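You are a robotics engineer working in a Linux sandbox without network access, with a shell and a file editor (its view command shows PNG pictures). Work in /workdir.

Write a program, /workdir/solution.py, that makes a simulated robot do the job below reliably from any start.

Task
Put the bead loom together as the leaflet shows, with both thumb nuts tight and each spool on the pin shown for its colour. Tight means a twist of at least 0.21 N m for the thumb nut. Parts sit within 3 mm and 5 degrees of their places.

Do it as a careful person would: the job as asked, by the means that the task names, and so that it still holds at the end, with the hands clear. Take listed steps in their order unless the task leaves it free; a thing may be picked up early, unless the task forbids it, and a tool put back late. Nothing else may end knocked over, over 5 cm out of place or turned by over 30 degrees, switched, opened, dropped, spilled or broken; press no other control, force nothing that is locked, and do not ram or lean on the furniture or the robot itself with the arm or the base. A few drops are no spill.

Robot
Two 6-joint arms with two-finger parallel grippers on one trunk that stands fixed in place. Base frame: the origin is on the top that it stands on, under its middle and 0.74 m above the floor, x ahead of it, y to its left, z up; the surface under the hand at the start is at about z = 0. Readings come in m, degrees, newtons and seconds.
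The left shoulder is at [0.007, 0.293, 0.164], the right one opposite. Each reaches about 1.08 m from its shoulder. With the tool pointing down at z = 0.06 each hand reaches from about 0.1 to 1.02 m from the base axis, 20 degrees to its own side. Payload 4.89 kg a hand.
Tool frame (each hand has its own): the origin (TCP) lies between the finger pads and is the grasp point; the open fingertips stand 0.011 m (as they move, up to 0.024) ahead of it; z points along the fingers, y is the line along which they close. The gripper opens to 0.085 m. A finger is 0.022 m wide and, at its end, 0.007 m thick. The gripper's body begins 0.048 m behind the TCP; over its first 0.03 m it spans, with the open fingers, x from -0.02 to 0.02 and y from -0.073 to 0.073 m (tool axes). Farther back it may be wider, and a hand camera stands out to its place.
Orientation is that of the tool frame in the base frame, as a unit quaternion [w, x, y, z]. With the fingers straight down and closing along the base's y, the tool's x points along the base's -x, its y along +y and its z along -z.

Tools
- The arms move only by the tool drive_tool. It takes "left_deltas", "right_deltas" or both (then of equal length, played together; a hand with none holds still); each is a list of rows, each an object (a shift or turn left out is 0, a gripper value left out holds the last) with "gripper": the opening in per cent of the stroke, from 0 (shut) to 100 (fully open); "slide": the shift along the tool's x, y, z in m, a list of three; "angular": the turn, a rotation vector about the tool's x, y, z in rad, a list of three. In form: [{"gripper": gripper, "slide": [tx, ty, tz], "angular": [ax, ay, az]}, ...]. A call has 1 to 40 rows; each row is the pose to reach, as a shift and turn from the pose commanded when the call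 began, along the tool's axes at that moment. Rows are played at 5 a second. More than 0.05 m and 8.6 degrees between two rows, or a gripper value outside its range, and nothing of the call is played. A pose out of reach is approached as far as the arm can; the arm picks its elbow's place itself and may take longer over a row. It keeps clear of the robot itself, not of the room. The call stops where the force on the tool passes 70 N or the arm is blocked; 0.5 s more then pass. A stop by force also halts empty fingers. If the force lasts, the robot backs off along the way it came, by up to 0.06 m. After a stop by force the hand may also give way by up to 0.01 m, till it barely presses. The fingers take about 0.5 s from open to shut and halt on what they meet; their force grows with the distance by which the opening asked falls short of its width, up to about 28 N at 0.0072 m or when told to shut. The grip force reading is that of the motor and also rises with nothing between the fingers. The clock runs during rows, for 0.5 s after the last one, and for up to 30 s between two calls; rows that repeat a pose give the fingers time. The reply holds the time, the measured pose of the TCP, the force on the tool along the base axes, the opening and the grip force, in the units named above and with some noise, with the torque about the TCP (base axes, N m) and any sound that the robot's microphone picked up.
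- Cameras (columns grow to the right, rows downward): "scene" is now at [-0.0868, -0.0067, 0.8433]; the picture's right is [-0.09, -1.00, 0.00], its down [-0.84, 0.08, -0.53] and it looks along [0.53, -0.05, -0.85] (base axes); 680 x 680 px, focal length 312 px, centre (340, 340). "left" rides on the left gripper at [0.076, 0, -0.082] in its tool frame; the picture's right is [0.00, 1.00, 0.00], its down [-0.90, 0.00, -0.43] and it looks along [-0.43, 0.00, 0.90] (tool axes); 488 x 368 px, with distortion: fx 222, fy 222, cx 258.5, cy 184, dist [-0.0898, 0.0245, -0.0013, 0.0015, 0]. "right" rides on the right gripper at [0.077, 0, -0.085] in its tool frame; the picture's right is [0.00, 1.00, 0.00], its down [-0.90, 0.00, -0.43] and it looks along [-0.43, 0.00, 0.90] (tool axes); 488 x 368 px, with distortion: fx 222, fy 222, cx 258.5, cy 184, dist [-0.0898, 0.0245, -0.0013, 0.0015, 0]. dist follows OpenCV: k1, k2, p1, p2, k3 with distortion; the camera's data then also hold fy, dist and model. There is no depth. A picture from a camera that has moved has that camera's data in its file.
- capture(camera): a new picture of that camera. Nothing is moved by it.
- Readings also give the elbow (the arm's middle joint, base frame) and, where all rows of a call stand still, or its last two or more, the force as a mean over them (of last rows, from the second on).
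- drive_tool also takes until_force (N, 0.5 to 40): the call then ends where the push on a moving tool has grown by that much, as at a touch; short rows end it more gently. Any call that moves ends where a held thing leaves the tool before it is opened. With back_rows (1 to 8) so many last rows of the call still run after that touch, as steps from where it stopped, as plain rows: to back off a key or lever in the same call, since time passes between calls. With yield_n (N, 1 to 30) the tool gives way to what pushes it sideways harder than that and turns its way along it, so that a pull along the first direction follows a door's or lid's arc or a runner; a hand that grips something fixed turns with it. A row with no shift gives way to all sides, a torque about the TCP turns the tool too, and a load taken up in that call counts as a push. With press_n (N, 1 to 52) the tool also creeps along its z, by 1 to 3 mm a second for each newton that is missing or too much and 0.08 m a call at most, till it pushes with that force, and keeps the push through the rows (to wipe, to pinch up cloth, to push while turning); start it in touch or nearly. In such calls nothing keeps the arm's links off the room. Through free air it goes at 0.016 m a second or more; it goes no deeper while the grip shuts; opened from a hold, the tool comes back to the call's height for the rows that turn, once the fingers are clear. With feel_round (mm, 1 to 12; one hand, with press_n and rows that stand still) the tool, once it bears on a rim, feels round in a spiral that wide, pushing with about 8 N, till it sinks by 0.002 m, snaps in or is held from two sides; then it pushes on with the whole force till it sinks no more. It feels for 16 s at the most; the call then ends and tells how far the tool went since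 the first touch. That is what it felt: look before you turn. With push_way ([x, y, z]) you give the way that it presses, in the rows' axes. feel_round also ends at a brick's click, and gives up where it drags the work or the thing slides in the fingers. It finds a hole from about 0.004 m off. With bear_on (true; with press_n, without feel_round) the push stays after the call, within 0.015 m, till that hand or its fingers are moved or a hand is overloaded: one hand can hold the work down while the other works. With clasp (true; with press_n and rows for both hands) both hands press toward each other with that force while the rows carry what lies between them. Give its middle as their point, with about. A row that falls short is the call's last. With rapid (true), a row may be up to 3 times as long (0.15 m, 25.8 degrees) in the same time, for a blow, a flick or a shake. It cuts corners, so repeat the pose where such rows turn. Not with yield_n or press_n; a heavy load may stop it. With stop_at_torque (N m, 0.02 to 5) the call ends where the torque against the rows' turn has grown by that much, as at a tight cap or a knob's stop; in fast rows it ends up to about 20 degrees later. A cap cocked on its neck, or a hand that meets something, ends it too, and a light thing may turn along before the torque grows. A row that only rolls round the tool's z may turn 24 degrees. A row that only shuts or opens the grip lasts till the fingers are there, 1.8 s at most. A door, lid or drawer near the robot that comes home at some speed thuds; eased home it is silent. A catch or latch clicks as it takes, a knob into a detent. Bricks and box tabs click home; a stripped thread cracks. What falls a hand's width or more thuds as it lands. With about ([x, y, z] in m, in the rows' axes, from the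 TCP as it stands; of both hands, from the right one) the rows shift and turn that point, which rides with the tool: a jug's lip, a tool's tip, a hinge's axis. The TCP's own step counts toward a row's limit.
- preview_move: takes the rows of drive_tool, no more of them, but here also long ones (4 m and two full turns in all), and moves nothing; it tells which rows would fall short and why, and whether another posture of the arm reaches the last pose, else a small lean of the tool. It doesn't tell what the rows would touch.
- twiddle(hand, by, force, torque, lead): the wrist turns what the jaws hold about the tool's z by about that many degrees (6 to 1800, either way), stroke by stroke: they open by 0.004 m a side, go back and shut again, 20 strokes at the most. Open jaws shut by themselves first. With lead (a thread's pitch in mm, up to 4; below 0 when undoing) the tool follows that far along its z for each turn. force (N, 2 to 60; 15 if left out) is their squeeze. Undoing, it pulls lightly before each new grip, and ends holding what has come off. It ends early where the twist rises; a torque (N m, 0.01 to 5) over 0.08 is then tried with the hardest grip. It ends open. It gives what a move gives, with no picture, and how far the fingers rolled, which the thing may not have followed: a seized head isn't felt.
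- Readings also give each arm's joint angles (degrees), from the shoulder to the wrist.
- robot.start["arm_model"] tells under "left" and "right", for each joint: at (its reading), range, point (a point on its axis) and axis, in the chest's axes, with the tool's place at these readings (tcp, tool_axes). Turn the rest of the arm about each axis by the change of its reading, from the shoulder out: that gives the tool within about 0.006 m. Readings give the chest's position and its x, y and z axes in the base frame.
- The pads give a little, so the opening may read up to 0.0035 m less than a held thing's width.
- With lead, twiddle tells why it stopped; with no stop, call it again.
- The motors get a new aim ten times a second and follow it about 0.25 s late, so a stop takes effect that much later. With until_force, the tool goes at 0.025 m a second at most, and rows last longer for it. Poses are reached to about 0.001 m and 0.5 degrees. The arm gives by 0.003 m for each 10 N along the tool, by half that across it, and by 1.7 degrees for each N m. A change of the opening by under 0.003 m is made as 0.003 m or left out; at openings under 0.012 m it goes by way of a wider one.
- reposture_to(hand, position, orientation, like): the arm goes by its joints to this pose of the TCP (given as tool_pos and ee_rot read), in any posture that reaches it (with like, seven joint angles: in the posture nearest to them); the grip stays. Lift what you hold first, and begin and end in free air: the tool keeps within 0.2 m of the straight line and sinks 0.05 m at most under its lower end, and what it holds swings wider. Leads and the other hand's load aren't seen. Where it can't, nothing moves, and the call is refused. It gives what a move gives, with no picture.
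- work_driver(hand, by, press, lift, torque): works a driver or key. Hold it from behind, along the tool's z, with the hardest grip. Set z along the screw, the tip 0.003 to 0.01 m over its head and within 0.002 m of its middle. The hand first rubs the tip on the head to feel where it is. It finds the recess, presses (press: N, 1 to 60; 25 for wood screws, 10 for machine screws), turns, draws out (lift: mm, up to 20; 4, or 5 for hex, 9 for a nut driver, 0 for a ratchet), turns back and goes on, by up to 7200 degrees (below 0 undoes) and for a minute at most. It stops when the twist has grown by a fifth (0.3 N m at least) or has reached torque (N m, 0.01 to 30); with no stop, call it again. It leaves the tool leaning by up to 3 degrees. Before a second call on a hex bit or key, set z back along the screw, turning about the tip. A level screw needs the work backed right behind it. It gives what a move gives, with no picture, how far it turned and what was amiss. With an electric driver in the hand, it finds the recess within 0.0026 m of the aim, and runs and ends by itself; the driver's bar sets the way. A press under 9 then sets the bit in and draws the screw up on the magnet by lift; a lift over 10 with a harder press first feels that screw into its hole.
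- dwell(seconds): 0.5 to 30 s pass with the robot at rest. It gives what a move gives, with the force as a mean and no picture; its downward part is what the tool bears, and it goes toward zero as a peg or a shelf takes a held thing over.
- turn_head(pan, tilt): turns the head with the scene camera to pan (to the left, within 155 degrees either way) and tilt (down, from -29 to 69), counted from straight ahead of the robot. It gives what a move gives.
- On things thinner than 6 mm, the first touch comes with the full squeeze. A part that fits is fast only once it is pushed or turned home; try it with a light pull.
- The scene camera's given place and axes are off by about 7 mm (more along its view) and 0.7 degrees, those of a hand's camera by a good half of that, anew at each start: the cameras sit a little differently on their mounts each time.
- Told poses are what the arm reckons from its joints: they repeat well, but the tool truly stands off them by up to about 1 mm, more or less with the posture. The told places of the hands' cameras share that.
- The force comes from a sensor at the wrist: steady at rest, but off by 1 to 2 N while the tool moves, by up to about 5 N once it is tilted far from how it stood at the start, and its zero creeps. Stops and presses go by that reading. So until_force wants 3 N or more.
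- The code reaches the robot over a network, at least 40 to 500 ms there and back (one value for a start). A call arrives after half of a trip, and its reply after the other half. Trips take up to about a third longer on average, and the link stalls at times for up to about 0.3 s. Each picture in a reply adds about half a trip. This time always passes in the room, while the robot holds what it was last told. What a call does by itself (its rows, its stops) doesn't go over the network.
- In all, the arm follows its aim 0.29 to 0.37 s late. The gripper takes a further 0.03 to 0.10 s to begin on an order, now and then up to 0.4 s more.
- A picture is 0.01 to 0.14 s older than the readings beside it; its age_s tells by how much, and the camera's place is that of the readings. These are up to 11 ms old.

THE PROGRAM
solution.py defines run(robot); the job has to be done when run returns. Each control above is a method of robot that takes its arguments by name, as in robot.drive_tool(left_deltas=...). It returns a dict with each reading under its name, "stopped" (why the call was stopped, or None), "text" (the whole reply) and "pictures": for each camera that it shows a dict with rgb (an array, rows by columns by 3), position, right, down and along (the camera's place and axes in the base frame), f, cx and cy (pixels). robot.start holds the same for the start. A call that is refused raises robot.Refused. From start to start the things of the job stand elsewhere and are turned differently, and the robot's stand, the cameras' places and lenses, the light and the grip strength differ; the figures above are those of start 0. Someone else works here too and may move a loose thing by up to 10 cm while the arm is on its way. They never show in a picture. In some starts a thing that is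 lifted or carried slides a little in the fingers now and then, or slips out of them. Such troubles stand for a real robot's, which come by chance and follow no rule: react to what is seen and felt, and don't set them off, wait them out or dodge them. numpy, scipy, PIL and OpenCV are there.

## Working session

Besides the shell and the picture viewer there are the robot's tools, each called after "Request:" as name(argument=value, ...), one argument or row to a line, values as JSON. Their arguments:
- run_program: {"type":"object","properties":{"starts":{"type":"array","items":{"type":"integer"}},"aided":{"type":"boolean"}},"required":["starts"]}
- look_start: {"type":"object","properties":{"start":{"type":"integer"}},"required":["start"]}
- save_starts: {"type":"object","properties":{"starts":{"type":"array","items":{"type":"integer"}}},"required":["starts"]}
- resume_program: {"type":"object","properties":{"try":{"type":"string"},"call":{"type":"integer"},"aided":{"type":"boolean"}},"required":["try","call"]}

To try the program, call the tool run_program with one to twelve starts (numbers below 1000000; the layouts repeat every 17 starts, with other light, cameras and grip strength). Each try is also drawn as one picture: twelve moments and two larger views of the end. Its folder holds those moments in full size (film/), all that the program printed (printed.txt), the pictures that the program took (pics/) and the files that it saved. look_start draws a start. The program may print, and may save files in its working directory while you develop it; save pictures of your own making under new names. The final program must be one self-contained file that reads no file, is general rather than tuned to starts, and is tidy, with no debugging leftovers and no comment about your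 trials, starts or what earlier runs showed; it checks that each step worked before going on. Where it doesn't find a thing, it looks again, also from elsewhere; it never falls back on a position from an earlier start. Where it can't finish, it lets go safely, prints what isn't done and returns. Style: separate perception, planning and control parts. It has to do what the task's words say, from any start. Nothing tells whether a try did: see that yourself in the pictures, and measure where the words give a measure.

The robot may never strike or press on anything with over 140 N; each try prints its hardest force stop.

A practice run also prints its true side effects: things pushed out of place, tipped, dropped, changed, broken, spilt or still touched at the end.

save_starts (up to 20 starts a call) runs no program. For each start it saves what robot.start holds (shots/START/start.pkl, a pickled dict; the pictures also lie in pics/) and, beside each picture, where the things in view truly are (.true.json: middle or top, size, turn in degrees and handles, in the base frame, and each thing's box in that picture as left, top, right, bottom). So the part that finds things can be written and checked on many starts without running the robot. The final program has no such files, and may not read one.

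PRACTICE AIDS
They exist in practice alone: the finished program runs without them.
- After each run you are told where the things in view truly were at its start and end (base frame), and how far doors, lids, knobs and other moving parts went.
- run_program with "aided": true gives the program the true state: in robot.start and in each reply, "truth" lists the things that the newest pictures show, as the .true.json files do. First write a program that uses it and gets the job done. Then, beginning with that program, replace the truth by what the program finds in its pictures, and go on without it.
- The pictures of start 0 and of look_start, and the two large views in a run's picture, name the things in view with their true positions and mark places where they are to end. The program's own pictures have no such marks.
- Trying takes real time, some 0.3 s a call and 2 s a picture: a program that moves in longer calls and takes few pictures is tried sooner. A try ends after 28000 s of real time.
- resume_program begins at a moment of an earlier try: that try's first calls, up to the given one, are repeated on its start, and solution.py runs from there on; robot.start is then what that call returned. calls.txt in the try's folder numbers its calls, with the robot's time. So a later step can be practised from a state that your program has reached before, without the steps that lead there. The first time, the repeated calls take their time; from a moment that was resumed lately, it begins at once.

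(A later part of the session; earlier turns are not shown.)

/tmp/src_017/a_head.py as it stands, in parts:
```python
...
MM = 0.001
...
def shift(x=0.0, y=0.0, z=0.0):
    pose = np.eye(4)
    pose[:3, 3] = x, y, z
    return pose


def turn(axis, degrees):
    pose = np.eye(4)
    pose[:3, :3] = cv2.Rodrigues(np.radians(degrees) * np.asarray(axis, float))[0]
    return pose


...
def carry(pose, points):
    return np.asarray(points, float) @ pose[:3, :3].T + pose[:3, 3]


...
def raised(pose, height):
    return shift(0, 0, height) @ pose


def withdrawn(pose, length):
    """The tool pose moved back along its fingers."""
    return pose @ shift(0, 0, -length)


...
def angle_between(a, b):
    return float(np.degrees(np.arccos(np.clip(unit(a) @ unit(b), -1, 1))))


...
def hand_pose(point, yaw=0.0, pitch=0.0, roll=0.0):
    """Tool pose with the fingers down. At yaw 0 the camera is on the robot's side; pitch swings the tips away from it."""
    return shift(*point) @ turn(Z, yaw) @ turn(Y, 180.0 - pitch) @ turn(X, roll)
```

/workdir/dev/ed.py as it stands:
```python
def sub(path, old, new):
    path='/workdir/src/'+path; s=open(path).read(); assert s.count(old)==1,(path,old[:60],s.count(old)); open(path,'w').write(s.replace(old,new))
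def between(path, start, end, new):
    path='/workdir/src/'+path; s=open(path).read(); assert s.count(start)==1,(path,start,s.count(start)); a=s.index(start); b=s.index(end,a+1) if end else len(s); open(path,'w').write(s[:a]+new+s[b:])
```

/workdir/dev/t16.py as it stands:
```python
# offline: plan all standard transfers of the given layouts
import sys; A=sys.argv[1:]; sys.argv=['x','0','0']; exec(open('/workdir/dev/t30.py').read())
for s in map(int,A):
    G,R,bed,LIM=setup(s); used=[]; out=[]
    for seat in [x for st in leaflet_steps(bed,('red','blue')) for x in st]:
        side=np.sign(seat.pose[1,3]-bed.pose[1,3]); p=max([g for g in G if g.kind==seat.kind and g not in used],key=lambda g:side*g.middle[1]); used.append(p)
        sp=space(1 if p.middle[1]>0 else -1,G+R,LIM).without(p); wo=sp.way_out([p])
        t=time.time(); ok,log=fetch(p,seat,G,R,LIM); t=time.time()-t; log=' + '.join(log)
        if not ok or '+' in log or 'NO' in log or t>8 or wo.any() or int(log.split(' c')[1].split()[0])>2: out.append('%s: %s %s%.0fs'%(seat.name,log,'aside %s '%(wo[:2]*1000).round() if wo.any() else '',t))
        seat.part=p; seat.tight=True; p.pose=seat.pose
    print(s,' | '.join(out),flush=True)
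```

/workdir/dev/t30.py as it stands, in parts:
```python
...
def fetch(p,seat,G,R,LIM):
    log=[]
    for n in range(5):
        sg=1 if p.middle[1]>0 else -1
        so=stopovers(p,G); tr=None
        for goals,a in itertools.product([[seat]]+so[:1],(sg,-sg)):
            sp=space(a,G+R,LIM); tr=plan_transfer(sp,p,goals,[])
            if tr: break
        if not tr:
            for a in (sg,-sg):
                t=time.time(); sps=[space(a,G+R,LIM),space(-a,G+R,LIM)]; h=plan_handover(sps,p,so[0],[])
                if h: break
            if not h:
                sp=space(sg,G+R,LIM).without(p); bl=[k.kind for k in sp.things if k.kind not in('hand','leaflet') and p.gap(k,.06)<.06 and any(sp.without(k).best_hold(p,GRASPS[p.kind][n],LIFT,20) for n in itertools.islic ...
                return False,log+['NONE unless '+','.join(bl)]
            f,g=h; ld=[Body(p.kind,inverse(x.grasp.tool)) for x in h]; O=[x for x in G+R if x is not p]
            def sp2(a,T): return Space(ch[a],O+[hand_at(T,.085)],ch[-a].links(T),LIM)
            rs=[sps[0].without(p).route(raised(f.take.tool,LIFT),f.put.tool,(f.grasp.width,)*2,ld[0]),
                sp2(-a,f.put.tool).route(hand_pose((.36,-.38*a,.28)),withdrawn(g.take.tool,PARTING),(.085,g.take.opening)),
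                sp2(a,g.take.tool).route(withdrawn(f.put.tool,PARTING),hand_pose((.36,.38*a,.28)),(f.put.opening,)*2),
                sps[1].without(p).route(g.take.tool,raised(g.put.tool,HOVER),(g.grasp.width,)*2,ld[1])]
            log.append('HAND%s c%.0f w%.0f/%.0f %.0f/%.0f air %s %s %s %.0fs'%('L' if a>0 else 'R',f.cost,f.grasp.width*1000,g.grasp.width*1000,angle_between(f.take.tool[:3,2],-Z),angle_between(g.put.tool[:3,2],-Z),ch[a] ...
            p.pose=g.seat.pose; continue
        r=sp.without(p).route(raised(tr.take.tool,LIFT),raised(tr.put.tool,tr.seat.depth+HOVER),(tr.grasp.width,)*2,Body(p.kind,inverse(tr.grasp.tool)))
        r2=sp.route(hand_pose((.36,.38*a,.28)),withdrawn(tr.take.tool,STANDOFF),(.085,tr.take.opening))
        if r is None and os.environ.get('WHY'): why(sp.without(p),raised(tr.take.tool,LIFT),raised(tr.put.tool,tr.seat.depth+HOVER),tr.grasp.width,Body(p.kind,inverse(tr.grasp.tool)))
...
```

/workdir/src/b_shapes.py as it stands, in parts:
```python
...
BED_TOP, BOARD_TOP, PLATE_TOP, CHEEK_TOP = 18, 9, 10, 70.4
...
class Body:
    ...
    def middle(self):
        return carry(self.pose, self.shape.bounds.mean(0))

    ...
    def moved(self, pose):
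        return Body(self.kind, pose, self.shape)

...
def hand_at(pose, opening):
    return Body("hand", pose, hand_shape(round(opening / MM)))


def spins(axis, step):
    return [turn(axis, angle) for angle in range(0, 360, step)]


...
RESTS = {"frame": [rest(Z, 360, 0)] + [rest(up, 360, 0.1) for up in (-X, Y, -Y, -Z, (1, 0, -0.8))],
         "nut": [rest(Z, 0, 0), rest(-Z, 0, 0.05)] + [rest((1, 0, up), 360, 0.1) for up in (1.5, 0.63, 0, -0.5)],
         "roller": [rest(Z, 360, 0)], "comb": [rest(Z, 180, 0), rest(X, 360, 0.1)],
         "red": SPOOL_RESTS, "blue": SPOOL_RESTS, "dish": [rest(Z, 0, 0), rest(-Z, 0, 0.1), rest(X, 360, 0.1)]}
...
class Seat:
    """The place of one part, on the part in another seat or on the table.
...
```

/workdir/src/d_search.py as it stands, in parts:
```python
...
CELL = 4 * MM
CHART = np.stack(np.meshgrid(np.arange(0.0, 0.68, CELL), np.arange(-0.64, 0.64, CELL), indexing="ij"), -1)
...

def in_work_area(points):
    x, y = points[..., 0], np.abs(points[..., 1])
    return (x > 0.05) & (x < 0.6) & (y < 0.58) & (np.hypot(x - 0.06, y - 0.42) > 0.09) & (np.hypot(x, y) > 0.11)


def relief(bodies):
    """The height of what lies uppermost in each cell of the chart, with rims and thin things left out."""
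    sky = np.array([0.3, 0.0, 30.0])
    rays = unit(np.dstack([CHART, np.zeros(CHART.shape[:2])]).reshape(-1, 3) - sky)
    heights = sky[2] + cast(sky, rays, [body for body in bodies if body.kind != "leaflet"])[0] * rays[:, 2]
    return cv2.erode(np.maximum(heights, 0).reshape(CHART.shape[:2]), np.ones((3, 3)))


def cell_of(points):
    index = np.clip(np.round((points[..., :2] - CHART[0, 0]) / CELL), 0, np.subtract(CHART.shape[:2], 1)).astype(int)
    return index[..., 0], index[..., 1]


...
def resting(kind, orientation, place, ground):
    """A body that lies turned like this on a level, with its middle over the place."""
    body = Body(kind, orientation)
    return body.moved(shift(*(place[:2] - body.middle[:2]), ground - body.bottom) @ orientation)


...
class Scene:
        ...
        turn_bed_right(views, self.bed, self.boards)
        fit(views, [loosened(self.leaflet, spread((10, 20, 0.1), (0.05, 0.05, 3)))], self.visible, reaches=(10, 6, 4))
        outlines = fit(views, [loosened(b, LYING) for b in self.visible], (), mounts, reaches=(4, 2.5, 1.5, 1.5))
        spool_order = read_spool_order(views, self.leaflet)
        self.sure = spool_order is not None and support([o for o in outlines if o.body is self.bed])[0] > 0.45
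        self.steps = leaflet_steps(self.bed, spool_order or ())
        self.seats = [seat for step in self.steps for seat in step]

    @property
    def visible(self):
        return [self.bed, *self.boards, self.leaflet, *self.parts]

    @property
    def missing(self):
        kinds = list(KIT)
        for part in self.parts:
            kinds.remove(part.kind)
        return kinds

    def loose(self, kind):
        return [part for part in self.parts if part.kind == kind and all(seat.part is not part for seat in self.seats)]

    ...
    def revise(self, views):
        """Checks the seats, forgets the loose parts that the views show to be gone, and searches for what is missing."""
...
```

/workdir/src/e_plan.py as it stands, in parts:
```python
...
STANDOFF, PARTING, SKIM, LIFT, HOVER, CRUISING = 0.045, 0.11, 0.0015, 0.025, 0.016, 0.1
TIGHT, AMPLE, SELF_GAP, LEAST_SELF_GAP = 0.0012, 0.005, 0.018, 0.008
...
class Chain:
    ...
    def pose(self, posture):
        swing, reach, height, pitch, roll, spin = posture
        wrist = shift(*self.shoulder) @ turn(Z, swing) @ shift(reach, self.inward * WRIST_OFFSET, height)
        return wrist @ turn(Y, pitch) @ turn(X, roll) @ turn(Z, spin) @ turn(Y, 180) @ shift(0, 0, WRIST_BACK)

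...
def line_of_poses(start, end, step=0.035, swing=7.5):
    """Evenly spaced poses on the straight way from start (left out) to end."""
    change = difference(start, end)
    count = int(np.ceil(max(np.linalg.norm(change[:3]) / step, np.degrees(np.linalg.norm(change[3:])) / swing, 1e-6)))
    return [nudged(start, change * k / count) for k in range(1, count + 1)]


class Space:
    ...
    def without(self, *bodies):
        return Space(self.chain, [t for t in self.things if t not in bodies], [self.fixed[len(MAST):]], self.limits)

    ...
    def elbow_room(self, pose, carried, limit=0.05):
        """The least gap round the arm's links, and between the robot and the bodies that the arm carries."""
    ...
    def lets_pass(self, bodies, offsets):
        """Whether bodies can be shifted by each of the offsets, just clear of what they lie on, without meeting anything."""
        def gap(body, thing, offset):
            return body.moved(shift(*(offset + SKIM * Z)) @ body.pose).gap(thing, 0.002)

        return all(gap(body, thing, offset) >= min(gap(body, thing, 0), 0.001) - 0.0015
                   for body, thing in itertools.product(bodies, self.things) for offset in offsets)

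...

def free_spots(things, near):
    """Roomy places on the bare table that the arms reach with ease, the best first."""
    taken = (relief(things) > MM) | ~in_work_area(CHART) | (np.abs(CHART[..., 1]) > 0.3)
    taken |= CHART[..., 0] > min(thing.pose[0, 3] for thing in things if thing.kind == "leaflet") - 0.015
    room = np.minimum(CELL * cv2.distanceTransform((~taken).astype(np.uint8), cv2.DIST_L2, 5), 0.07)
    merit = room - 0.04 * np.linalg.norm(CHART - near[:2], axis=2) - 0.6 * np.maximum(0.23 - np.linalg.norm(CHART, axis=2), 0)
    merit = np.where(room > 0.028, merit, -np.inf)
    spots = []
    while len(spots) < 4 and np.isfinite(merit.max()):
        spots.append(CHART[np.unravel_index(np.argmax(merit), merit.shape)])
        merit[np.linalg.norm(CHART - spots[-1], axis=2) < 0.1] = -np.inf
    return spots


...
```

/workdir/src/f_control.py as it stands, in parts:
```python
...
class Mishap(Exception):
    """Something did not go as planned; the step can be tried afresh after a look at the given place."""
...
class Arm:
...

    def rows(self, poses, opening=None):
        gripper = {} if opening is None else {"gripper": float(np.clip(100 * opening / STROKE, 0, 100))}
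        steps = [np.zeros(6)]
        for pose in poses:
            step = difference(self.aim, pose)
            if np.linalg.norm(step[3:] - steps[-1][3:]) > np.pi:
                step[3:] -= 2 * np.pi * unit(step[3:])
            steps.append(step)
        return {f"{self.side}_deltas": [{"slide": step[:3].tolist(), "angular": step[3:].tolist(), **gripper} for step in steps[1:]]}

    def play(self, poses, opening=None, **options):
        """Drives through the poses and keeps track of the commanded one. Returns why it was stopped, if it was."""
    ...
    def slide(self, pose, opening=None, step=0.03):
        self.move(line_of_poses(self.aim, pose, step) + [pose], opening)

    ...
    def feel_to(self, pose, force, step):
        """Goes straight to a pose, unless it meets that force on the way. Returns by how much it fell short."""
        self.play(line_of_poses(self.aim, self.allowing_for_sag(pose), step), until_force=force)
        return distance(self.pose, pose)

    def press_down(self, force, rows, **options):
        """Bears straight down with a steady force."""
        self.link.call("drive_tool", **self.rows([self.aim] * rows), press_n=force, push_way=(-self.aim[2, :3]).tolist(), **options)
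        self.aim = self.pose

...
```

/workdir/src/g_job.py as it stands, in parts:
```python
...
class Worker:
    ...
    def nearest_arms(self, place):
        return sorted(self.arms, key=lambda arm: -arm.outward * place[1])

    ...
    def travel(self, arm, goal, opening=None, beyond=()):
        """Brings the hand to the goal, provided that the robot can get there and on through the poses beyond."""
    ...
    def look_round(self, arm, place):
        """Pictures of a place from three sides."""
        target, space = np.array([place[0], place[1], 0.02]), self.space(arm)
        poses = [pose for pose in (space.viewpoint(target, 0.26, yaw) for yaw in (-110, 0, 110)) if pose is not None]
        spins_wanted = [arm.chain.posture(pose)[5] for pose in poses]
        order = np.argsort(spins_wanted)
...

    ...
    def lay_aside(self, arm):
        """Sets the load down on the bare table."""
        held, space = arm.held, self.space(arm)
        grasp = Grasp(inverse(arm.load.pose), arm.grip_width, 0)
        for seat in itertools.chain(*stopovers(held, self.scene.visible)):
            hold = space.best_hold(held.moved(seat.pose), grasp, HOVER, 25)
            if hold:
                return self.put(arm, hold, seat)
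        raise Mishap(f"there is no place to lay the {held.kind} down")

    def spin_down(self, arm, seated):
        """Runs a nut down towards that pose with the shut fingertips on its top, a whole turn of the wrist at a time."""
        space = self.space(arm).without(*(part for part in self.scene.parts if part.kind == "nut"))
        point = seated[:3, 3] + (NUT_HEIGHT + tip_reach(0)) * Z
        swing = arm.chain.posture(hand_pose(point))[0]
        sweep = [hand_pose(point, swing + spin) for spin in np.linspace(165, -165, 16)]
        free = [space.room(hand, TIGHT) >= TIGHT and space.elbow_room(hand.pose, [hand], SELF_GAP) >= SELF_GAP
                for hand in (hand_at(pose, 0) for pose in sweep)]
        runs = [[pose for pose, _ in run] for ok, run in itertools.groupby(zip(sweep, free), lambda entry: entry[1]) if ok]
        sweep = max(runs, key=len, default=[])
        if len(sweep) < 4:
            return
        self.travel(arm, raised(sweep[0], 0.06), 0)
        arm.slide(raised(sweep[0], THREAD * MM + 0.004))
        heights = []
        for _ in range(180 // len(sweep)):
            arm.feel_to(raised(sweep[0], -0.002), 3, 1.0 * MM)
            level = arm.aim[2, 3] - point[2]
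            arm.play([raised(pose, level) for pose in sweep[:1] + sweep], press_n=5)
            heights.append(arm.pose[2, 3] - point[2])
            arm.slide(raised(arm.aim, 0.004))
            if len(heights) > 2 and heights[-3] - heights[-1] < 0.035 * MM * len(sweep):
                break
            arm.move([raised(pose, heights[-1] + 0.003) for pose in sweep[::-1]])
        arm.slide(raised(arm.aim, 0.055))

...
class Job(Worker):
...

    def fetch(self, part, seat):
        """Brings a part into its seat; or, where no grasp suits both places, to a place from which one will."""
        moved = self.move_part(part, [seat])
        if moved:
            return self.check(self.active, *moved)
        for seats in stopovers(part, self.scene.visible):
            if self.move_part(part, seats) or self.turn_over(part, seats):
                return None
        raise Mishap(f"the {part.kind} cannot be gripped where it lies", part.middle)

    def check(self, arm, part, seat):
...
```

```bash
cd /workdir; grep -n "^def hand_pose" -A8 src/*.py | cut -d- -f3-; grep -n "^def tip_reach" -A4 src/*.py | cut -d- -f3-; cat > /tmp/e6.py <<'E'
exec(open('/workdir/dev/ed.py').read())
between('e_plan.py','def free_spots(things, near):',None,'''def open_ground(things):
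    """For each cell of the chart, its height, and how far the bare table or a bare board reaches all round it."""
    heights = relief(things)
    taken = (heights > (BOARD_TOP + 1) * MM) | (cv2.dilate(heights, np.ones((3, 3))) > heights + MM) | ~in_work_area(CHART)
    taken |= CHART[..., 0] > min(thing.pose[0, 3] for thing in things if thing.kind == "leaflet") - 0.015
    return heights, CELL * cv2.distanceTransform((~taken).astype(np.uint8), cv2.DIST_L2, 5)


def free_spots(things, near):
    """Roomy places that the arms reach with ease, the best first."""
    heights, room = open_ground(things)
    from_robot = np.minimum(np.linalg.norm(CHART, axis=2), from_shoulders(CHART) - 0.03)
    merit = np.minimum(room, 0.06) - 2 * heights - 0.04 * np.linalg.norm(CHART - near[:2], axis=2) - 0.6 * np.maximum(0.23 - from_robot, 0)
    merit = np.where((room > 0.028) & (np.abs(CHART[..., 1]) < 0.42), merit, -np.inf)
    spots = []
    while len(spots) < 5 and np.isfinite(merit.max()):
        index = np.unravel_index(np.argmax(merit), merit.shape)
        spots.append(np.r_[CHART[index], heights[index]])
        merit[np.linalg.norm(CHART - CHART[index], axis=2) < 0.1] = -np.inf
    return spots


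def stopovers(body, things):
    """Seats in which to lay a part so as to take it afresh, grouped by its way up: the most upright first."""
    things = [thing for thing in things if thing is not body]

    def free(option):
        option = option.moved(raised(option.pose, 0.003))
        return all(option.gap(thing, 0.012) >= (0.002 if thing.kind == "board" else 0.012) for thing in things)

    ways = [way for way in RESTS[body.kind] if np.abs(way.turn[2]).max() > 0.99 and way.turn[2, 2] > body.pose[2, 2] - 0.5]
    spots, groups = free_spots(things + [body], body.middle), []
    for way in sorted(ways, key=lambda way: -round(way.turn[2, 2])):
        laid = [resting(body.kind, turn(Z, yaw) @ way.turn, spot, spot[2]) for spot in spots for yaw in range(0, way.yaw_span or 1, 45)]
        groups.append([Seat(body.kind, body.kind, None, option.pose) for option in laid if free(option)])
    return [group for group in groups if group]


def plan_drag(space, part):
    """A pose in which the shut fingertips bear on a part, and a shift that brings it more into the open; None if there is none."""
    space, skin = space.without(part), carry(part.pose, part.shape.skin)
    room = np.minimum(open_ground([thing for thing in space.things if thing.kind != "hand"])[1], 0.035)

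    def merit(offset):
        return np.mean(room[cell_of(skin + offset)]) + np.min(room[cell_of(skin + offset)]) - 0.08 * np.linalg.norm(offset)

    def fingers_on(point, yaw, pitch):
        hand = hand_at(hand_pose((0, 0, 0), yaw, pitch), 0)
        tips = carry(hand.pose, hand.shape.skin)
        return shift(*(point - tips[tips[:, 2] < hand.bottom + MM].mean(0))) @ hand.pose

    def free(pose):
        hand = hand_at(pose, 0)
        return space.room(hand, TIGHT) >= TIGHT and space.elbow_room(pose, [hand], SELF_GAP) >= SELF_GAP

    tops = skin[skin[:, 2] > skin[:, 2].max() - 1.2 * MM]
    point = np.r_[part.middle[:2] if part.kind == "comb" else tops[:, :2].mean(0), tops[:, 2].max()]
    tools = [tool for pitch, yaw in itertools.product((0, 20, -20, 40, -40), range(0, 360, 30))
             for tool in [fingers_on(point, yaw, pitch)] if free(tool) and free(withdrawn(tool, STANDOFF))]
    offsets = [size * spin[:3, 0] for size in (0.025, 0.045, 0.07) for spin in spins(Z, 30)]
    for offset in sorted((offset for offset in offsets if merit(offset) > merit(0 * Z) + 0.004), key=merit, reverse=True):
        way = np.linspace(0 * Z, offset, 7)[1:]
        for tool in tools if space.lets_pass([part], way) else ():
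            if all(free(shift(*step) @ tool) for step in way) and free(withdrawn(shift(*offset) @ tool, STANDOFF)):
                return tool, offset
    return None
''')
sub('d_search.py','''def in_work_area(points):
    x, y = points[..., 0], np.abs(points[..., 1])
    return (x > 0.05) & (x < 0.6) & (y < 0.58) & (np.hypot(x - 0.06, y - 0.42) > 0.09) & (np.hypot(x, y) > 0.11)
''','''def from_shoulders(points):
    return np.hypot(points[..., 0] - 0.06, np.abs(points[..., 1]) - 0.42)


def in_work_area(points):
    x, y = points[..., 0], np.abs(points[..., 1])
    return (x > 0.05) & (x < 0.6) & (y < 0.58) & (from_shoulders(points) > 0.09) & (np.hypot(x, y) > 0.11)
''')
sub('g_job.py','''    def spin_down(self, arm, seated):''','''    def drag(self, arm, part, tool, offset):
        """Draws a part over the ground with the shut fingertips on its top."""
        self.active = arm
        self.travel(arm, withdrawn(tool, STANDOFF), 0)
        arm.slide(withdrawn(tool, 0.015))
        arm.feel_to(withdrawn(tool, -0.005), 3, 1.2 * MM)
        arm.play([arm.aim] * 3 + line_of_poses(arm.aim, shift(*offset) @ arm.aim, 3 * MM), press_n=6, push_way=arm.downward)
        part.pose = shift(*offset) @ part.pose
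        arm.slide(withdrawn(raised(arm.aim, 0.003), STANDOFF), step=0.015)

    def spin_down(self, arm, seated):''')
sub('f_control.py','''    def rows(self, poses, opening=None):''','''    @property
    def downward(self):
        """Straight down, in the axes of the commanded pose."""
        return (-self.aim[2, :3]).tolist()

    def rows(self, poses, opening=None):''')
sub('f_control.py','push_way=(-self.aim[2, :3]).tolist()','push_way=self.downward')
sub('g_job.py','''    def fetch(self, part, seat):
        """Brings a part into its seat; or, where no grasp suits both places, to a place from which one will."""
''','''    def draw_out(self, part):
        """Drags a part out of a cramped place and looks where it has got to. Returns whether there was a way."""
        for arm in self.nearest_arms(part.middle):
            drag = plan_drag(self.space(arm), part)
            if drag:
                self.drag(arm, part, *drag)
                self.scene.revise(self.look_round(arm, part.middle))
                return True
        return False

    def fetch(self, part, seat):
        """Brings a part into its seat; or, where no grasp suits both places, to a place from which one will."""
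''')
sub('g_job.py','''        raise Mishap(f"the {part.kind} cannot be gripped where it lies", part.middle)
''','''        if not self.draw_out(part):
            raise Mishap(f"the {part.kind} cannot be gripped where it lies", part.middle)
        return None
''')
sub('g_job.py','"""Sets the load down on the bare table."""','"""Sets the load down in a free place."""')
s=open('/workdir/dev/t30.py').read()
s=s.replace('''            if not h:
''','''            if not h:
                dr=next((x for x in (plan_drag(space(a,G+R,LIM),p) for a in (sg,-sg)) if x),None)
                if dr:
                    log.append('DRAG %s lean %.0f'%((dr[1][:2]*1000).round(),angle_between(dr[0][:3,2],-Z))); p.pose=shift(*dr[1])@p.pose
                    p.pose=raised(p.pose,min(0,float(relief([g for g in G if g is not p])[cell_of(p.middle)])-p.bottom)); continue
''').replace("itertools.product([[seat]]+so[:1],(sg,-sg))","itertools.product([[seat]]+so[:2],(sg,-sg))").replace("for n in range(5):","for n in range(6):")
open('/workdir/dev/t30.py','w').write(s)
E
python3 /tmp/e6.py; (timeout 560 python3 dev/t30.py 1 50 comb > /tmp/p1.txt 2>&1 & timeout 560 python3 dev/t16.py 7 4 0 > /tmp/p2.txt 2>&1; timeout 400 python3 dev/t30.py 2 25 nut > /tmp/p3.txt 2>&1; wait); cat /tmp/p2.txt; grep -c ^ok /tmp/p1.txt /tmp/p3.txt;  grep -h -e FAIL -e DRAG -e Error -e NOR -e NOA /tmp/p1.txt /tmp/p3.txt | cut -c1-200
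```

```text
src/a_head.py:90:def hand_pose(point, yaw=0.0, pitch=0.0, roll=0.0):
    """Tool pose with the fingers down. At yaw 0 the camera is on the robot's side; pitch swings the tips away from it."""
    return shift(*point) @ turn(Z, yaw) @ turn(Y, 180.0 - pitch) @ turn(X, roll)
src/b_shapes.py:195:def tip_reach(opening):
    """How far the fingertips stand ahead of the tool's origin."""
    sine = (opening / 2 - 0.0057) / 0.0575
    return 0.011 + 0.0575 * (np.sqrt(1 - sine ** 2) - 0.765)

7 right roller: R c3 w23 1/0>(120,-180)t0 + R c0 w22 0/0 25s | red spool: R c4 w27 31/30 5s | blue spool: L c4 w27 30/30 4s | bead dish: R c12 w48 45/45>(296,-308)t0 + R c1 w48 0/0 aside [8. 0.] 10s
4 blue spool: L c8 w27 45/45 6s | bead dish: R c4 w48 30/30>(300,40)t0 + L c1 w48 0/0 9s
0 left roller: L c4 w23 14/15>(128,180)t0 + L c0 w22 0/0 25s | bead dish: R c4 w48 30/30>(152,-176)t0 + R c1 w48 0/0 9s
/tmp/p1.txt:0
/tmp/p3.txt:17
FAIL 12 comb w1 [301 271  12] y-76 L c8 w31 0/0>(364,112)t90 | L c8 w31 0/0>(376,16)t90 | L c8 w31 0/0>(360,112)t90 | L c8 w31 0/0>(376,20)t90 | L c8 w31 0/0>(376,116)t90 | L c8 w31 0/0>(376,20)t90 15
FAIL 6 comb w1 [320 298  12] y83 L c8 w31 0/0>(144,180)t90 | L c9 w31 0/0>(264,232)t90 | L c8 w31 0/0>(144,180)t90 | L c9 w31 0/0>(264,232)t90 | L c8 w31 0/0>(144,180)t90 | L c9 w31 0/0>(264,232)t90 1
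FAIL 15 comb w1 [ 288 -474   12] y60 R c9 w31 0/0>(308,-232)t90 | R c8 w31 0/0>(372,-160)t90 | R c8 w31 0/0>(312,-232)t90 | R c8 w31 0/0>(372,-156)t90 | R c8 w31 0/0>(312,-228)t90 | R c8 w31 0/0>(372,
FAIL 5 comb w1 [ 436 -386   12] y159 R c8 w31 0/0>(235,-205)t90 | R c8 w31 0/0>(232,-124)t90 | R c8 w31 0/0>(164,-176)t90 | R c8 w31 0/0>(236,-176)t90 | R c8 w31 0/0>(164,-176)t90 | R c8 w31 0/0>(236,
FAIL 16 comb w1 [305 359  12] y31 L c8 w31 0/0>(364,76)t90 | L c8 w31 0/0>(372,-24)t90 | R c8 w31 0/0>(372,76)t90 | L c8 w31 0/0>(372,-24)t90 | R c8 w31 0/0>(372,76)t90 | L c8 w31 0/0>(372,-24)t90 12s
FAIL 4 comb w1 [263 444  12] y154 DRAG [ 13. -22.] lean 20 | L c10 w31 0/0>(292,212)t90 | L c8 w31 0/0>(300,112)t90 | L c8 w31 0/0>(300,212)t90 | L c8 w31 0/0>(300,112)t90 | L c8 w31 0/0>(300,212)t90 
FAIL 16 comb w1 [304 344  12] y5 L c8 w31 0/0>(364,76)t90 | L c8 w31 0/0>(372,-24)t90 | R c8 w31 0/0>(372,76)t90 | L c8 w31 0/0>(372,-24)t90 | R c8 w31 0/0>(372,76)t90 | L c8 w31 0/0>(372,-24)t90 11s
FAIL 9 comb w1 [304 293  12] y3 L c8 w31 0/0>(140,192)t90 | L c9 w31 0/0>(380,180)t90 | L c9 w31 0/0>(156,176)t90 | L c9 w31 0/0>(380,180)t90 | L c9 w31 0/0>(156,176)t90 | L c9 w31 0/0>(380,180)t90 12
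FAIL 15 comb w1 [ 311 -447   12] y7 R c8 w31 0/0>(328,-232)t90 | R c8 w31 0/0>(376,-148)t90 | R c8 w31 0/0>(316,-220)t90 | R c8 w31 0/0>(376,-148)t90 | R c8 w31 0/0>(316,-220)t90 | R c8 w31 0/0>(376,-
FAIL 10 comb w1 [332 211  12] y-82 L c8 w31 0/0>(240,212)t90 | L c8 w31 0/0>(168,176)t90 | L c8 w31 0/0>(240,176)t90 | L c8 w31 0/0>(168,176)t90 | L c8 w31 0/0>(240,176)t90 | L c8 w31 0/0>(168,176)t90
FAIL 16 comb w1 [ 312 -266   12] y-111 R c8 w31 0/0>(372,-16)t90 | R c8 w31 0/0>(355,91)t90 | L c7 w31 0/0>(372,-12)t90 | R c8 w31 0/0>(355,95)t90 | L c7 w31 0/0>(372,-8)t90 | R c8 w31 0/0>(351,95)t90
FAIL 15 comb w1 [ 362 -468   12] y136 R c8 w31 0/0>(372,-232)t90 | R c8 w31 0/0>(304,-232)t90 | R c8 w31 0/0>(372,-172)t90 | R c8 w31 0/0>(304,-232)t90 | R c8 w31 0/0>(372,-172)t90 | R c8 w31 0/0>(304
FAIL 0 comb w1 [ 308 -291   12] y117 R c8 w31 0/0>(168,-176)t90 | R c8 w31 0/0>(199,123)t90 | L c9 w31 0/0>(132,180)t90 | L c8 w31 0/0>(199,123)t90 | L c9 w31 0/0>(132,180)t90 | L c8 w31 0/0>(199,123)
FAIL 14 comb w1 [290 202  12] y138 L c8 w31 0/0>(336,416)t90 | L c8 w31 0/0>(144,180)t90 | L c8 w31 0/0>(336,416)t90 | L c8 w31 0/0>(144,180)t90 | L c8 w31 0/0>(336,416)t90 | L c8 w31 0/0>(144,180)t90
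FAIL 7 comb w1 [299 327  12] y-176 L c8 w31 0/0>(308,252)t90 | L c9 w31 0/0>(236,232)t90 | L c8 w31 0/0>(308,232)t90 | L c9 w31 0/0>(344,28)t90 | L c9 w31 0/0>(348,-52)t90 | R c8 w31 0/0>(136,-180)t90
FAIL 11 comb w1 [ 299 -335   12] y97 R c8 w31 0/0>(364,-184)t90 | R c8 w31 0/0>(372,-84)t90 | R c8 w31 0/0>(372,-184)t90 | R c8 w31 0/0>(372,-84)t90 | R c8 w31 0/0>(372,-184)t90 | R c8 w31 0/0>(372,-8
FAIL 0 comb w1 [ 316 -353   12] y45 R c8 w31 0/0>(168,-176)t90 | R c8 w31 0/0>(199,123)t90 | L c9 w31 0/0>(132,180)t90 | L c8 w31 0/0>(199,123)t90 | L c9 w31 0/0>(132,180)t90 | L c8 w31 0/0>(199,123)t
FAIL 12 comb w1 [ 320 -324   12] y-170 R c8 w31 0/0>(184,-180)t90 | R c8 w31 0/0>(372,64)t90 | L c9 w31 0/0>(384,-24)t90 | R c8 w31 0/0>(372,76)t90 | L c9 w31 0/0>(380,-16)t90 | R c8 w31 0/0>(372,84)t
FAIL 12 comb w1 [ 330 -350   12] y-59 R c8 w31 0/0>(184,-180)t90 | R c8 w31 0/0>(372,64)t90 | L c9 w31 0/0>(384,-24)t90 | R c8 w31 0/0>(372,76)t90 | L c9 w31 0/0>(380,-16)t90 | R c8 w31 0/0>(372,84)t9
FAIL 9 comb w1 [ 296 -301   12] y-168 R c9 w31 0/0>(296,-228)t90 | R c10 w31 0/0>(351,-293)t90 | R c9 w31 0/0>(352,-212)t90 | R c10 w31 0/0>(280,-212)t90 | R c10 w31 0/0>(352,-212)t90 | R c10 w31 0/0>
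FAIL 5 comb w1 [452 263  12] y-98 L c8 w31 0/0>(460,48)t90 | L c8 w31 0/0>(464,-52)t90 | R c8 w31 0/0>(460,48)t90 | L c8 w31 0/0>(464,-52)t90 | R c8 w31 0/0>(460,48)t90 | L c8 w31 0/0>(464,-52)t90 17s
FAIL 12 comb w1 [ 348 -398   12] y-91 R c8 w31 0/0>(184,-180)t90 | R c8 w31 0/0>(372,64)t90 | L c9 w31 0/0>(384,-24)t90 | R c8 w31 0/0>(372,76)t90 | L c9 w31 0/0>(380,-16)t90 | R c8 w31 0/0>(372,84)t9
FAIL 9 comb w1 [ 318 -192   12] y-116 R c10 w31 0/0>(356,-284)t90 | R c9 w31 0/0>(284,-260)t90 | R c9 w31 0/0>(356,-276)t90 | R c9 w31 0/0>(284,-260)t90 | R c9 w31 0/0>(356,-276)t90 | R c9 w31 0/0>(28
FAIL 4 comb w1 [ 289 -298   12] y-132 R c8 w31 0/0>(316,40)t90 | L c8 w31 0/0>(316,140)t90 | L c8 w31 0/0>(316,40)t90 | L c8 w31 0/0>(316,140)t90 | L c8 w31 0/0>(316,40)t90 | L c8 w31 0/0>(316,140)t90
FAIL 10 comb w1 [372 250  12] y-144 L c8 w31 0/0>(240,216)t90 | L c8 w31 0/0>(168,176)t90 | L c8 w31 0/0>(240,176)t90 | L c8 w31 0/0>(168,176)t90 | L c8 w31 0/0>(240,176)t90 | L c8 w31 0/0>(168,176)t9
FAIL 16 comb w1 [ 280 -253   12] y-176 R c8 w31 0/0>(372,-16)t90 | R c8 w31 0/0>(355,91)t90 | L c7 w31 0/0>(372,-12)t90 | R c8 w31 0/0>(355,95)t90 | L c7 w31 0/0>(372,-8)t90 | R c8 w31 0/0>(351,95)t90
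FAIL 15 comb w1 [335 148  12] y127 L c8 w31 0/0>(352,416)t90 | L c8 w31 0/0>(144,180)t90 | L c8 w31 0/0>(336,416)t90 | L c8 w31 0/0>(144,180)t90 | L c8 w31 0/0>(336,416)t90 | L c8 w31 0/0>(144,180)t90
FAIL 7 comb w1 [244 282  12] y150 L c10 w31 0/0>(312,28)t90 | L c9 w31 0/0>(316,-52)t90 | R c8 w31 0/0>(136,-180)t90 | R c8 w31 0/0>(312,-304)t90 | R c8 w31 0/0>(136,-180)t90 | R c8 w31 0/0>(312,-304)
FAIL 3 comb w1 [ 326 -284   12] y-175 R c8 w31 0/0>(264,-140)t90 | R c8 w31 0/0>(192,-152)t90 | R c8 w31 0/0>(264,-140)t90 | R c8 w31 0/0>(192,-152)t90 | R c8 w31 0/0>(264,-140)t90 | R c8 w31 0/0>(192
FAIL 1 comb w1 [287 302  12] y10 L c8 w31 0/0>(340,112)t90 | L c8 w31 0/0>(356,12)t90 | L c8 w31 0/0>(356,112)t90 | L c8 w31 0/0>(356,12)t90 | L c8 w31 0/0>(356,112)t90 | L c8 w31 0/0>(356,12)t90 11s
FAIL 7 comb w1 [230 247  12] y-12 L c8 w31 0/0>(308,312)t90 | L c8 w31 0/0>(256,232)t90 | L c9 w31 0/0>(312,308)t90 | L c8 w31 0/0>(256,232)t90 | L c9 w31 0/0>(312,308)t90 | L c8 w31 0/0>(256,232)t90 
FAIL 12 comb w1 [264 242  12] y-77 L c8 w31 0/0>(364,112)t90 | L c8 w31 0/0>(376,16)t90 | L c8 w31 0/0>(360,112)t90 | L c8 w31 0/0>(376,20)t90 | L c8 w31 0/0>(376,116)t90 | L c8 w31 0/0>(376,20)t90 13
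FAIL 8 comb w1 [ 360 -371   12] y2 R c8 w31 0/0>(420,-232)t90 | R c8 w31 0/0>(420,-132)t90 | R c8 w31 0/0>(420,-232)t90 | R c8 w31 0/0>(420,-132)t90 | R c8 w31 0/0>(420,-232)t90 | R c8 w31 0/0>(420,-1
FAIL 2 comb w1 [346 279  12] y-91 L c8 w31 0/0>(216,176)t90 | L c8 w31 0/0>(144,180)t90 | L c8 w31 0/0>(216,172)t90 | L c8 w31 0/0>(144,180)t90 | L c8 w31 0/0>(216,172)t90 | L c8 w31 0/0>(144,180)t90 
FAIL 3 comb w1 [ 381 -271   12] y83 R c8 w31 0/0>(264,-140)t90 | R c8 w31 0/0>(192,-152)t90 | R c8 w31 0/0>(264,-140)t90 | R c8 w31 0/0>(192,-152)t90 | R c8 w31 0/0>(264,-140)t90 | R c8 w31 0/0>(192,-
FAIL 11 comb w1 [302 348  12] y169 L c9 w31 0/0>(372,-20)t90 | R c8 w31 0/0>(372,-120)t90 | R c8 w31 0/0>(372,-20)t90 | R c8 w31 0/0>(372,-120)t90 | R c8 w31 0/0>(372,-20)t90 | R c8 w31 0/0>(372,-120)
FAIL 7 nut w1 [ 201 -227    8] y142 NONE unless  15s
FAIL 2 nut w1 [257 383  17] y71 DRAG [45.  0.] lean 20 | NONE unless board 11s
ok   1 nut w4 [213  99  42] y57 DRAG [-35.  61.] lean 0 | DRAG [-61.  35.] lean 0 | L c1 w28 15/0>(332,112)t90 | L c0 w28 0/0>(344,44)t90 | L c8 w28 30/60 59s
FAIL 10 nut w1 [312 231  17] y-16 DRAG [25.  0.] lean 0 | NONE unless board 17s
FAIL 14 nut w4 [ 221 -300   23] y59 R c2 w28 15/0>(366,-238)t90 | R c0 w28 0/0>(368,-184)t90 | R c0 w28 0/0>(368,-244)t90 | R c0 w28 0/0>(368,-184)t90 | R c0 w28 0/0>(368,-244)t90 | R c0 w28 0/0>(368,
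FAIL 7 nut w1 [192 194  17] y-69 DRAG [23. 39.] lean 0 | NONE unless board 21s
FAIL 10 nut w1 [334 127  17] y-110 DRAG [35. 61.] lean 0 | NONE unless board 23s
FAIL 3 nut w1 [ 320 -170    8] y-169 DRAG [-61.  35.] lean 0 | NONE unless  29s
FAIL 5 nut w3 [ 355 -164   41] y-1 NONE unless frame 34s
```

```bash
cd /workdir && ls && ls dev && wc -l src/*.py && cat dev/t30.py && cat dev/build.sh
```

```text
dev
pics
runs
shots
solution.py
src
start0
all8.sh
base.py
build.sh
cal1.pkl
cal1.py
cal1r.pkl
data.py
ed.py
exp1.py
exp2.py
exp3.py
exp4.py
exp5.py
expcommon.py
gt.pkl
held.py
last.sh
lib.py
looks.py
meas1.py
meas2.py
meas3.py
mos.py
names.py
opt.py
ov.sh
raw.sh
see.py
slides.py
t16.py
t30.py
t32.py
t8.py
tr.sh
trace.py
    92 src/a_head.py
   362 src/b_shapes.py
   233 src/c_vision.py
   498 src/d_search.py
   416 src/e_plan.py
   166 src/f_control.py
   430 src/g_job.py
  2197 total
# offline: plan recovery from random dropped poses.  t30.py seed n [kinds]
exec(open('/workdir/dev/lib.py').read()); exec(open('/workdir/dev/data.py').read())
ch={1:Chain(np.array([.06,.42,.164])),-1:Chain(np.array([.06,-.42,.164]))}
rng=np.random.default_rng(int(sys.argv[1])); kinds=sys.argv[3].split(',') if len(sys.argv)>3 else list(RESTS)
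WAYS={'frame':[0,0,1,2,3,4],'nut':[0,1,3,4],'roller':[0],'comb':[1],'red':[0,1],'blue':[0,1],'dish':[0,1]}
def setup(s):
    V,M,G=load_gt(s); bed=[g for g in G if g.kind=='bed'][0]
    for g in G:
        if g.kind in('bed','board','leaflet'): g.pose=flat_pose(*g.pose[:2,3],0,heading(g.pose[:3,0]))
        elif g.kind=='dish': g.pose=flat_pose(*g.pose[:2,3],.009)
    R=[Body('collar',shift(.06,y,0)) for y in (-.42,.42)]
    bs=sorted([g.pose[1,3] for g in G if g.kind=='board']); LIM=np.array([(-.15,min(bs[0]-.3,-.58),-1),(.58,max(bs[1]+.28,.58),.66)])
    return G,R,bed,LIM
def space(sg,G,LIM):
    park=hand_pose((.36,-.38*sg,.28)); return Space(ch[sg],G+[hand_at(park,.085)],ch[-sg].links(park),LIM)
def why(sp,start,goal,op,load=None):
    def gaps(pose):
        bs=[hand_at(pose,op)]+([load.moved(pose@load.pose)] if load else [])
        who=min(sp.things,key=lambda t:min(b.gap(t,.05) for b in bs)).kind
        return '%.0f%s/%.0f'%(1000*min(sp.room(b,.05) for b in bs),who[:2],1000*sp.elbow_room(pose,bs,.05))
    a,b=sp.chain.posture(start),sp.chain.posture(goal); print('  post',a.round(2),b.round(2))
    for fl in (0,.14,.2,.28):
        ps=[sp.chain.pose(a+s*(b-a)) for s in np.linspace(0,1,7)]
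        for p,s in zip(ps,np.linspace(0,1,7)): p[2,3]=max(fl,start[2,3]+s*(goal[2,3]-start[2,3]))
        print('  ',fl,[gaps(p) for p in ps])
def fetch(p,seat,G,R,LIM):
    log=[]
    for n in range(6):
        sg=1 if p.middle[1]>0 else -1
        so=stopovers(p,G); tr=None
        for goals,a in itertools.product([[seat]]+so[:2],(sg,-sg)):
            sp=space(a,G+R,LIM); tr=plan_transfer(sp,p,goals,[])
            if tr: break
        if not tr:
            for a in (sg,-sg):
                t=time.time(); sps=[space(a,G+R,LIM),space(-a,G+R,LIM)]; h=plan_handover(sps,p,so[0],[])
                if h: break
            if not h:
                dr=next((x for x in (plan_drag(space(a,G+R,LIM),p) for a in (sg,-sg)) if x),None)
                if dr:
                    log.append('DRAG %s lean %.0f'%((dr[1][:2]*1000).round(),angle_between(dr[0][:3,2],-Z))); p.pose=shift(*dr[1])@p.pose
                    p.pose=raised(p.pose,min(0,float(relief([g for g in G if g is not p])[cell_of(p.middle)])-p.bottom)); continue
                sp=space(sg,G+R,LIM).without(p); bl=[k.kind for k in sp.things if k.kind not in('hand','leaflet') and p.gap(k,.06)<.06 and any(sp.without(k).best_hold(p,GRASPS[p.kind][n],LIFT,20) for n in itertools.islice(leaning_order(p),30))]
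                return False,log+['NONE unless '+','.join(bl)]
            f,g=h; ld=[Body(p.kind,inverse(x.grasp.tool)) for x in h]; O=[x for x in G+R if x is not p]
            def sp2(a,T): return Space(ch[a],O+[hand_at(T,.085)],ch[-a].links(T),LIM)
            rs=[sps[0].without(p).route(raised(f.take.tool,LIFT),f.put.tool,(f.grasp.width,)*2,ld[0]),
                sp2(-a,f.put.tool).route(hand_pose((.36,-.38*a,.28)),withdrawn(g.take.tool,PARTING),(.085,g.take.opening)),
                sp2(a,g.take.tool).route(withdrawn(f.put.tool,PARTING),hand_pose((.36,.38*a,.28)),(f.put.opening,)*2),
                sps[1].without(p).route(g.take.tool,raised(g.put.tool,HOVER),(g.grasp.width,)*2,ld[1])]
            log.append('HAND%s c%.0f w%.0f/%.0f %.0f/%.0f air %s %s %s %.0fs'%('L' if a>0 else 'R',f.cost,f.grasp.width*1000,g.grasp.width*1000,angle_between(f.take.tool[:3,2],-Z),angle_between(g.put.tool[:3,2],-Z),ch[a].posture(f.put.tool)[3:].round(),ch[-a].posture(g.take.tool)[3:].round(),''.join('x' if r is None else '.' for r in rs),time.time()-t))
            p.pose=g.seat.pose; continue
        r=sp.without(p).route(raised(tr.take.tool,LIFT),raised(tr.put.tool,tr.seat.depth+HOVER),(tr.grasp.width,)*2,Body(p.kind,inverse(tr.grasp.tool)))
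        r2=sp.route(hand_pose((.36,.38*a,.28)),withdrawn(tr.take.tool,STANDOFF),(.085,tr.take.opening))
        if r is None and os.environ.get('WHY'): why(sp.without(p),raised(tr.take.tool,LIFT),raised(tr.put.tool,tr.seat.depth+HOVER),tr.grasp.width,Body(p.kind,inverse(tr.grasp.tool)))
        if r2 is None and os.environ.get('WHY'): why(sp,hand_pose((.36,.38*a,.28)),withdrawn(tr.take.tool,STANDOFF),.085)
        log.append('%s c%.0f w%.0f %.0f/%.0f%s%s%s'%('L' if a>0 else 'R',tr.cost,tr.grasp.width*1000,angle_between(tr.take.tool[:3,2],-Z),angle_between(tr.put.tool[:3,2],-Z),'' if tr.seat is seat else '>(%.0f,%.0f)t%.0f'%(*tr.seat.pose[:2,3]*1000,angle_between(tr.seat.pose[:3,2],Z)),' NOROUTE' if r is None else '',' NOAPPROACH' if r2 is None else ''))
        p.pose=tr.seat.pose
        if tr.seat is seat: return True,log
    return False,log
if __name__=='__main__':
  for it in range(int(sys.argv[2])):
    s=rng.choice([k for k in SURVEYS]); G,R,bed,LIM=setup(s); kind=rng.choice(kinds); steps=leaflet_steps(bed,('red','blue')); done=False
    order=[x for st in steps for x in (st if rng.random()<.5 else st[::-1])]; skip=rng.integers(2) if KIT.count(kind)==2 else 0; used=[]
    for seat in order:
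        side=np.sign(seat.pose[1,3]-bed.pose[1,3]); p=max([g for g in G if g.kind==seat.kind and g not in used],key=lambda g:side*g.middle[1]); used.append(p)
        if seat.kind==kind:
            if not skip: break
            skip-=1
        seat.part=p; seat.tight=True; p.pose=seat.pose
    others=[g for g in G if g is not p]; ground=relief(others); w=rng.choice(WAYS[kind]); a,b=p.middle,seat.pose[:3,3]
    for _ in range(300):
        place=a+(b-a)*rng.uniform(0,1)+rng.normal(0,.025,3); q=resting(kind,turn(Z,rng.uniform(0,360))@RESTS[kind][w].turn,place,float(ground[cell_of(place)]))
        sk=carry(q.pose,q.shape.skin); low=sk[sk[:,2]<q.bottom+.001]
        if q.bottom<.029 and np.mean(np.abs(ground[cell_of(low)]-q.bottom)<.001)>.7 and min(q.moved(raised(q.pose,.001)).gap(o,.01) for o in others+R)>0: break
    else: continue
    p.pose=q.pose; t=time.time(); ok,log=fetch(p,seat,G,R,LIM)
    print('ok  ' if ok else 'FAIL',s,kind,'w%d'%w,np.round(q.middle*1000).astype(int),'y%.0f'%heading(q.pose[:3,1]),' | '.join(log),'%.0fs'%(time.time()-t),flush=True)
#!/bin/bash
# build.sh [extra file appended]
cd /workdir; cat src/*.py $@ > solution.py; python3 -c "import ast;ast.parse(open('/workdir/solution.py').read())" && wc -l solution.py
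```

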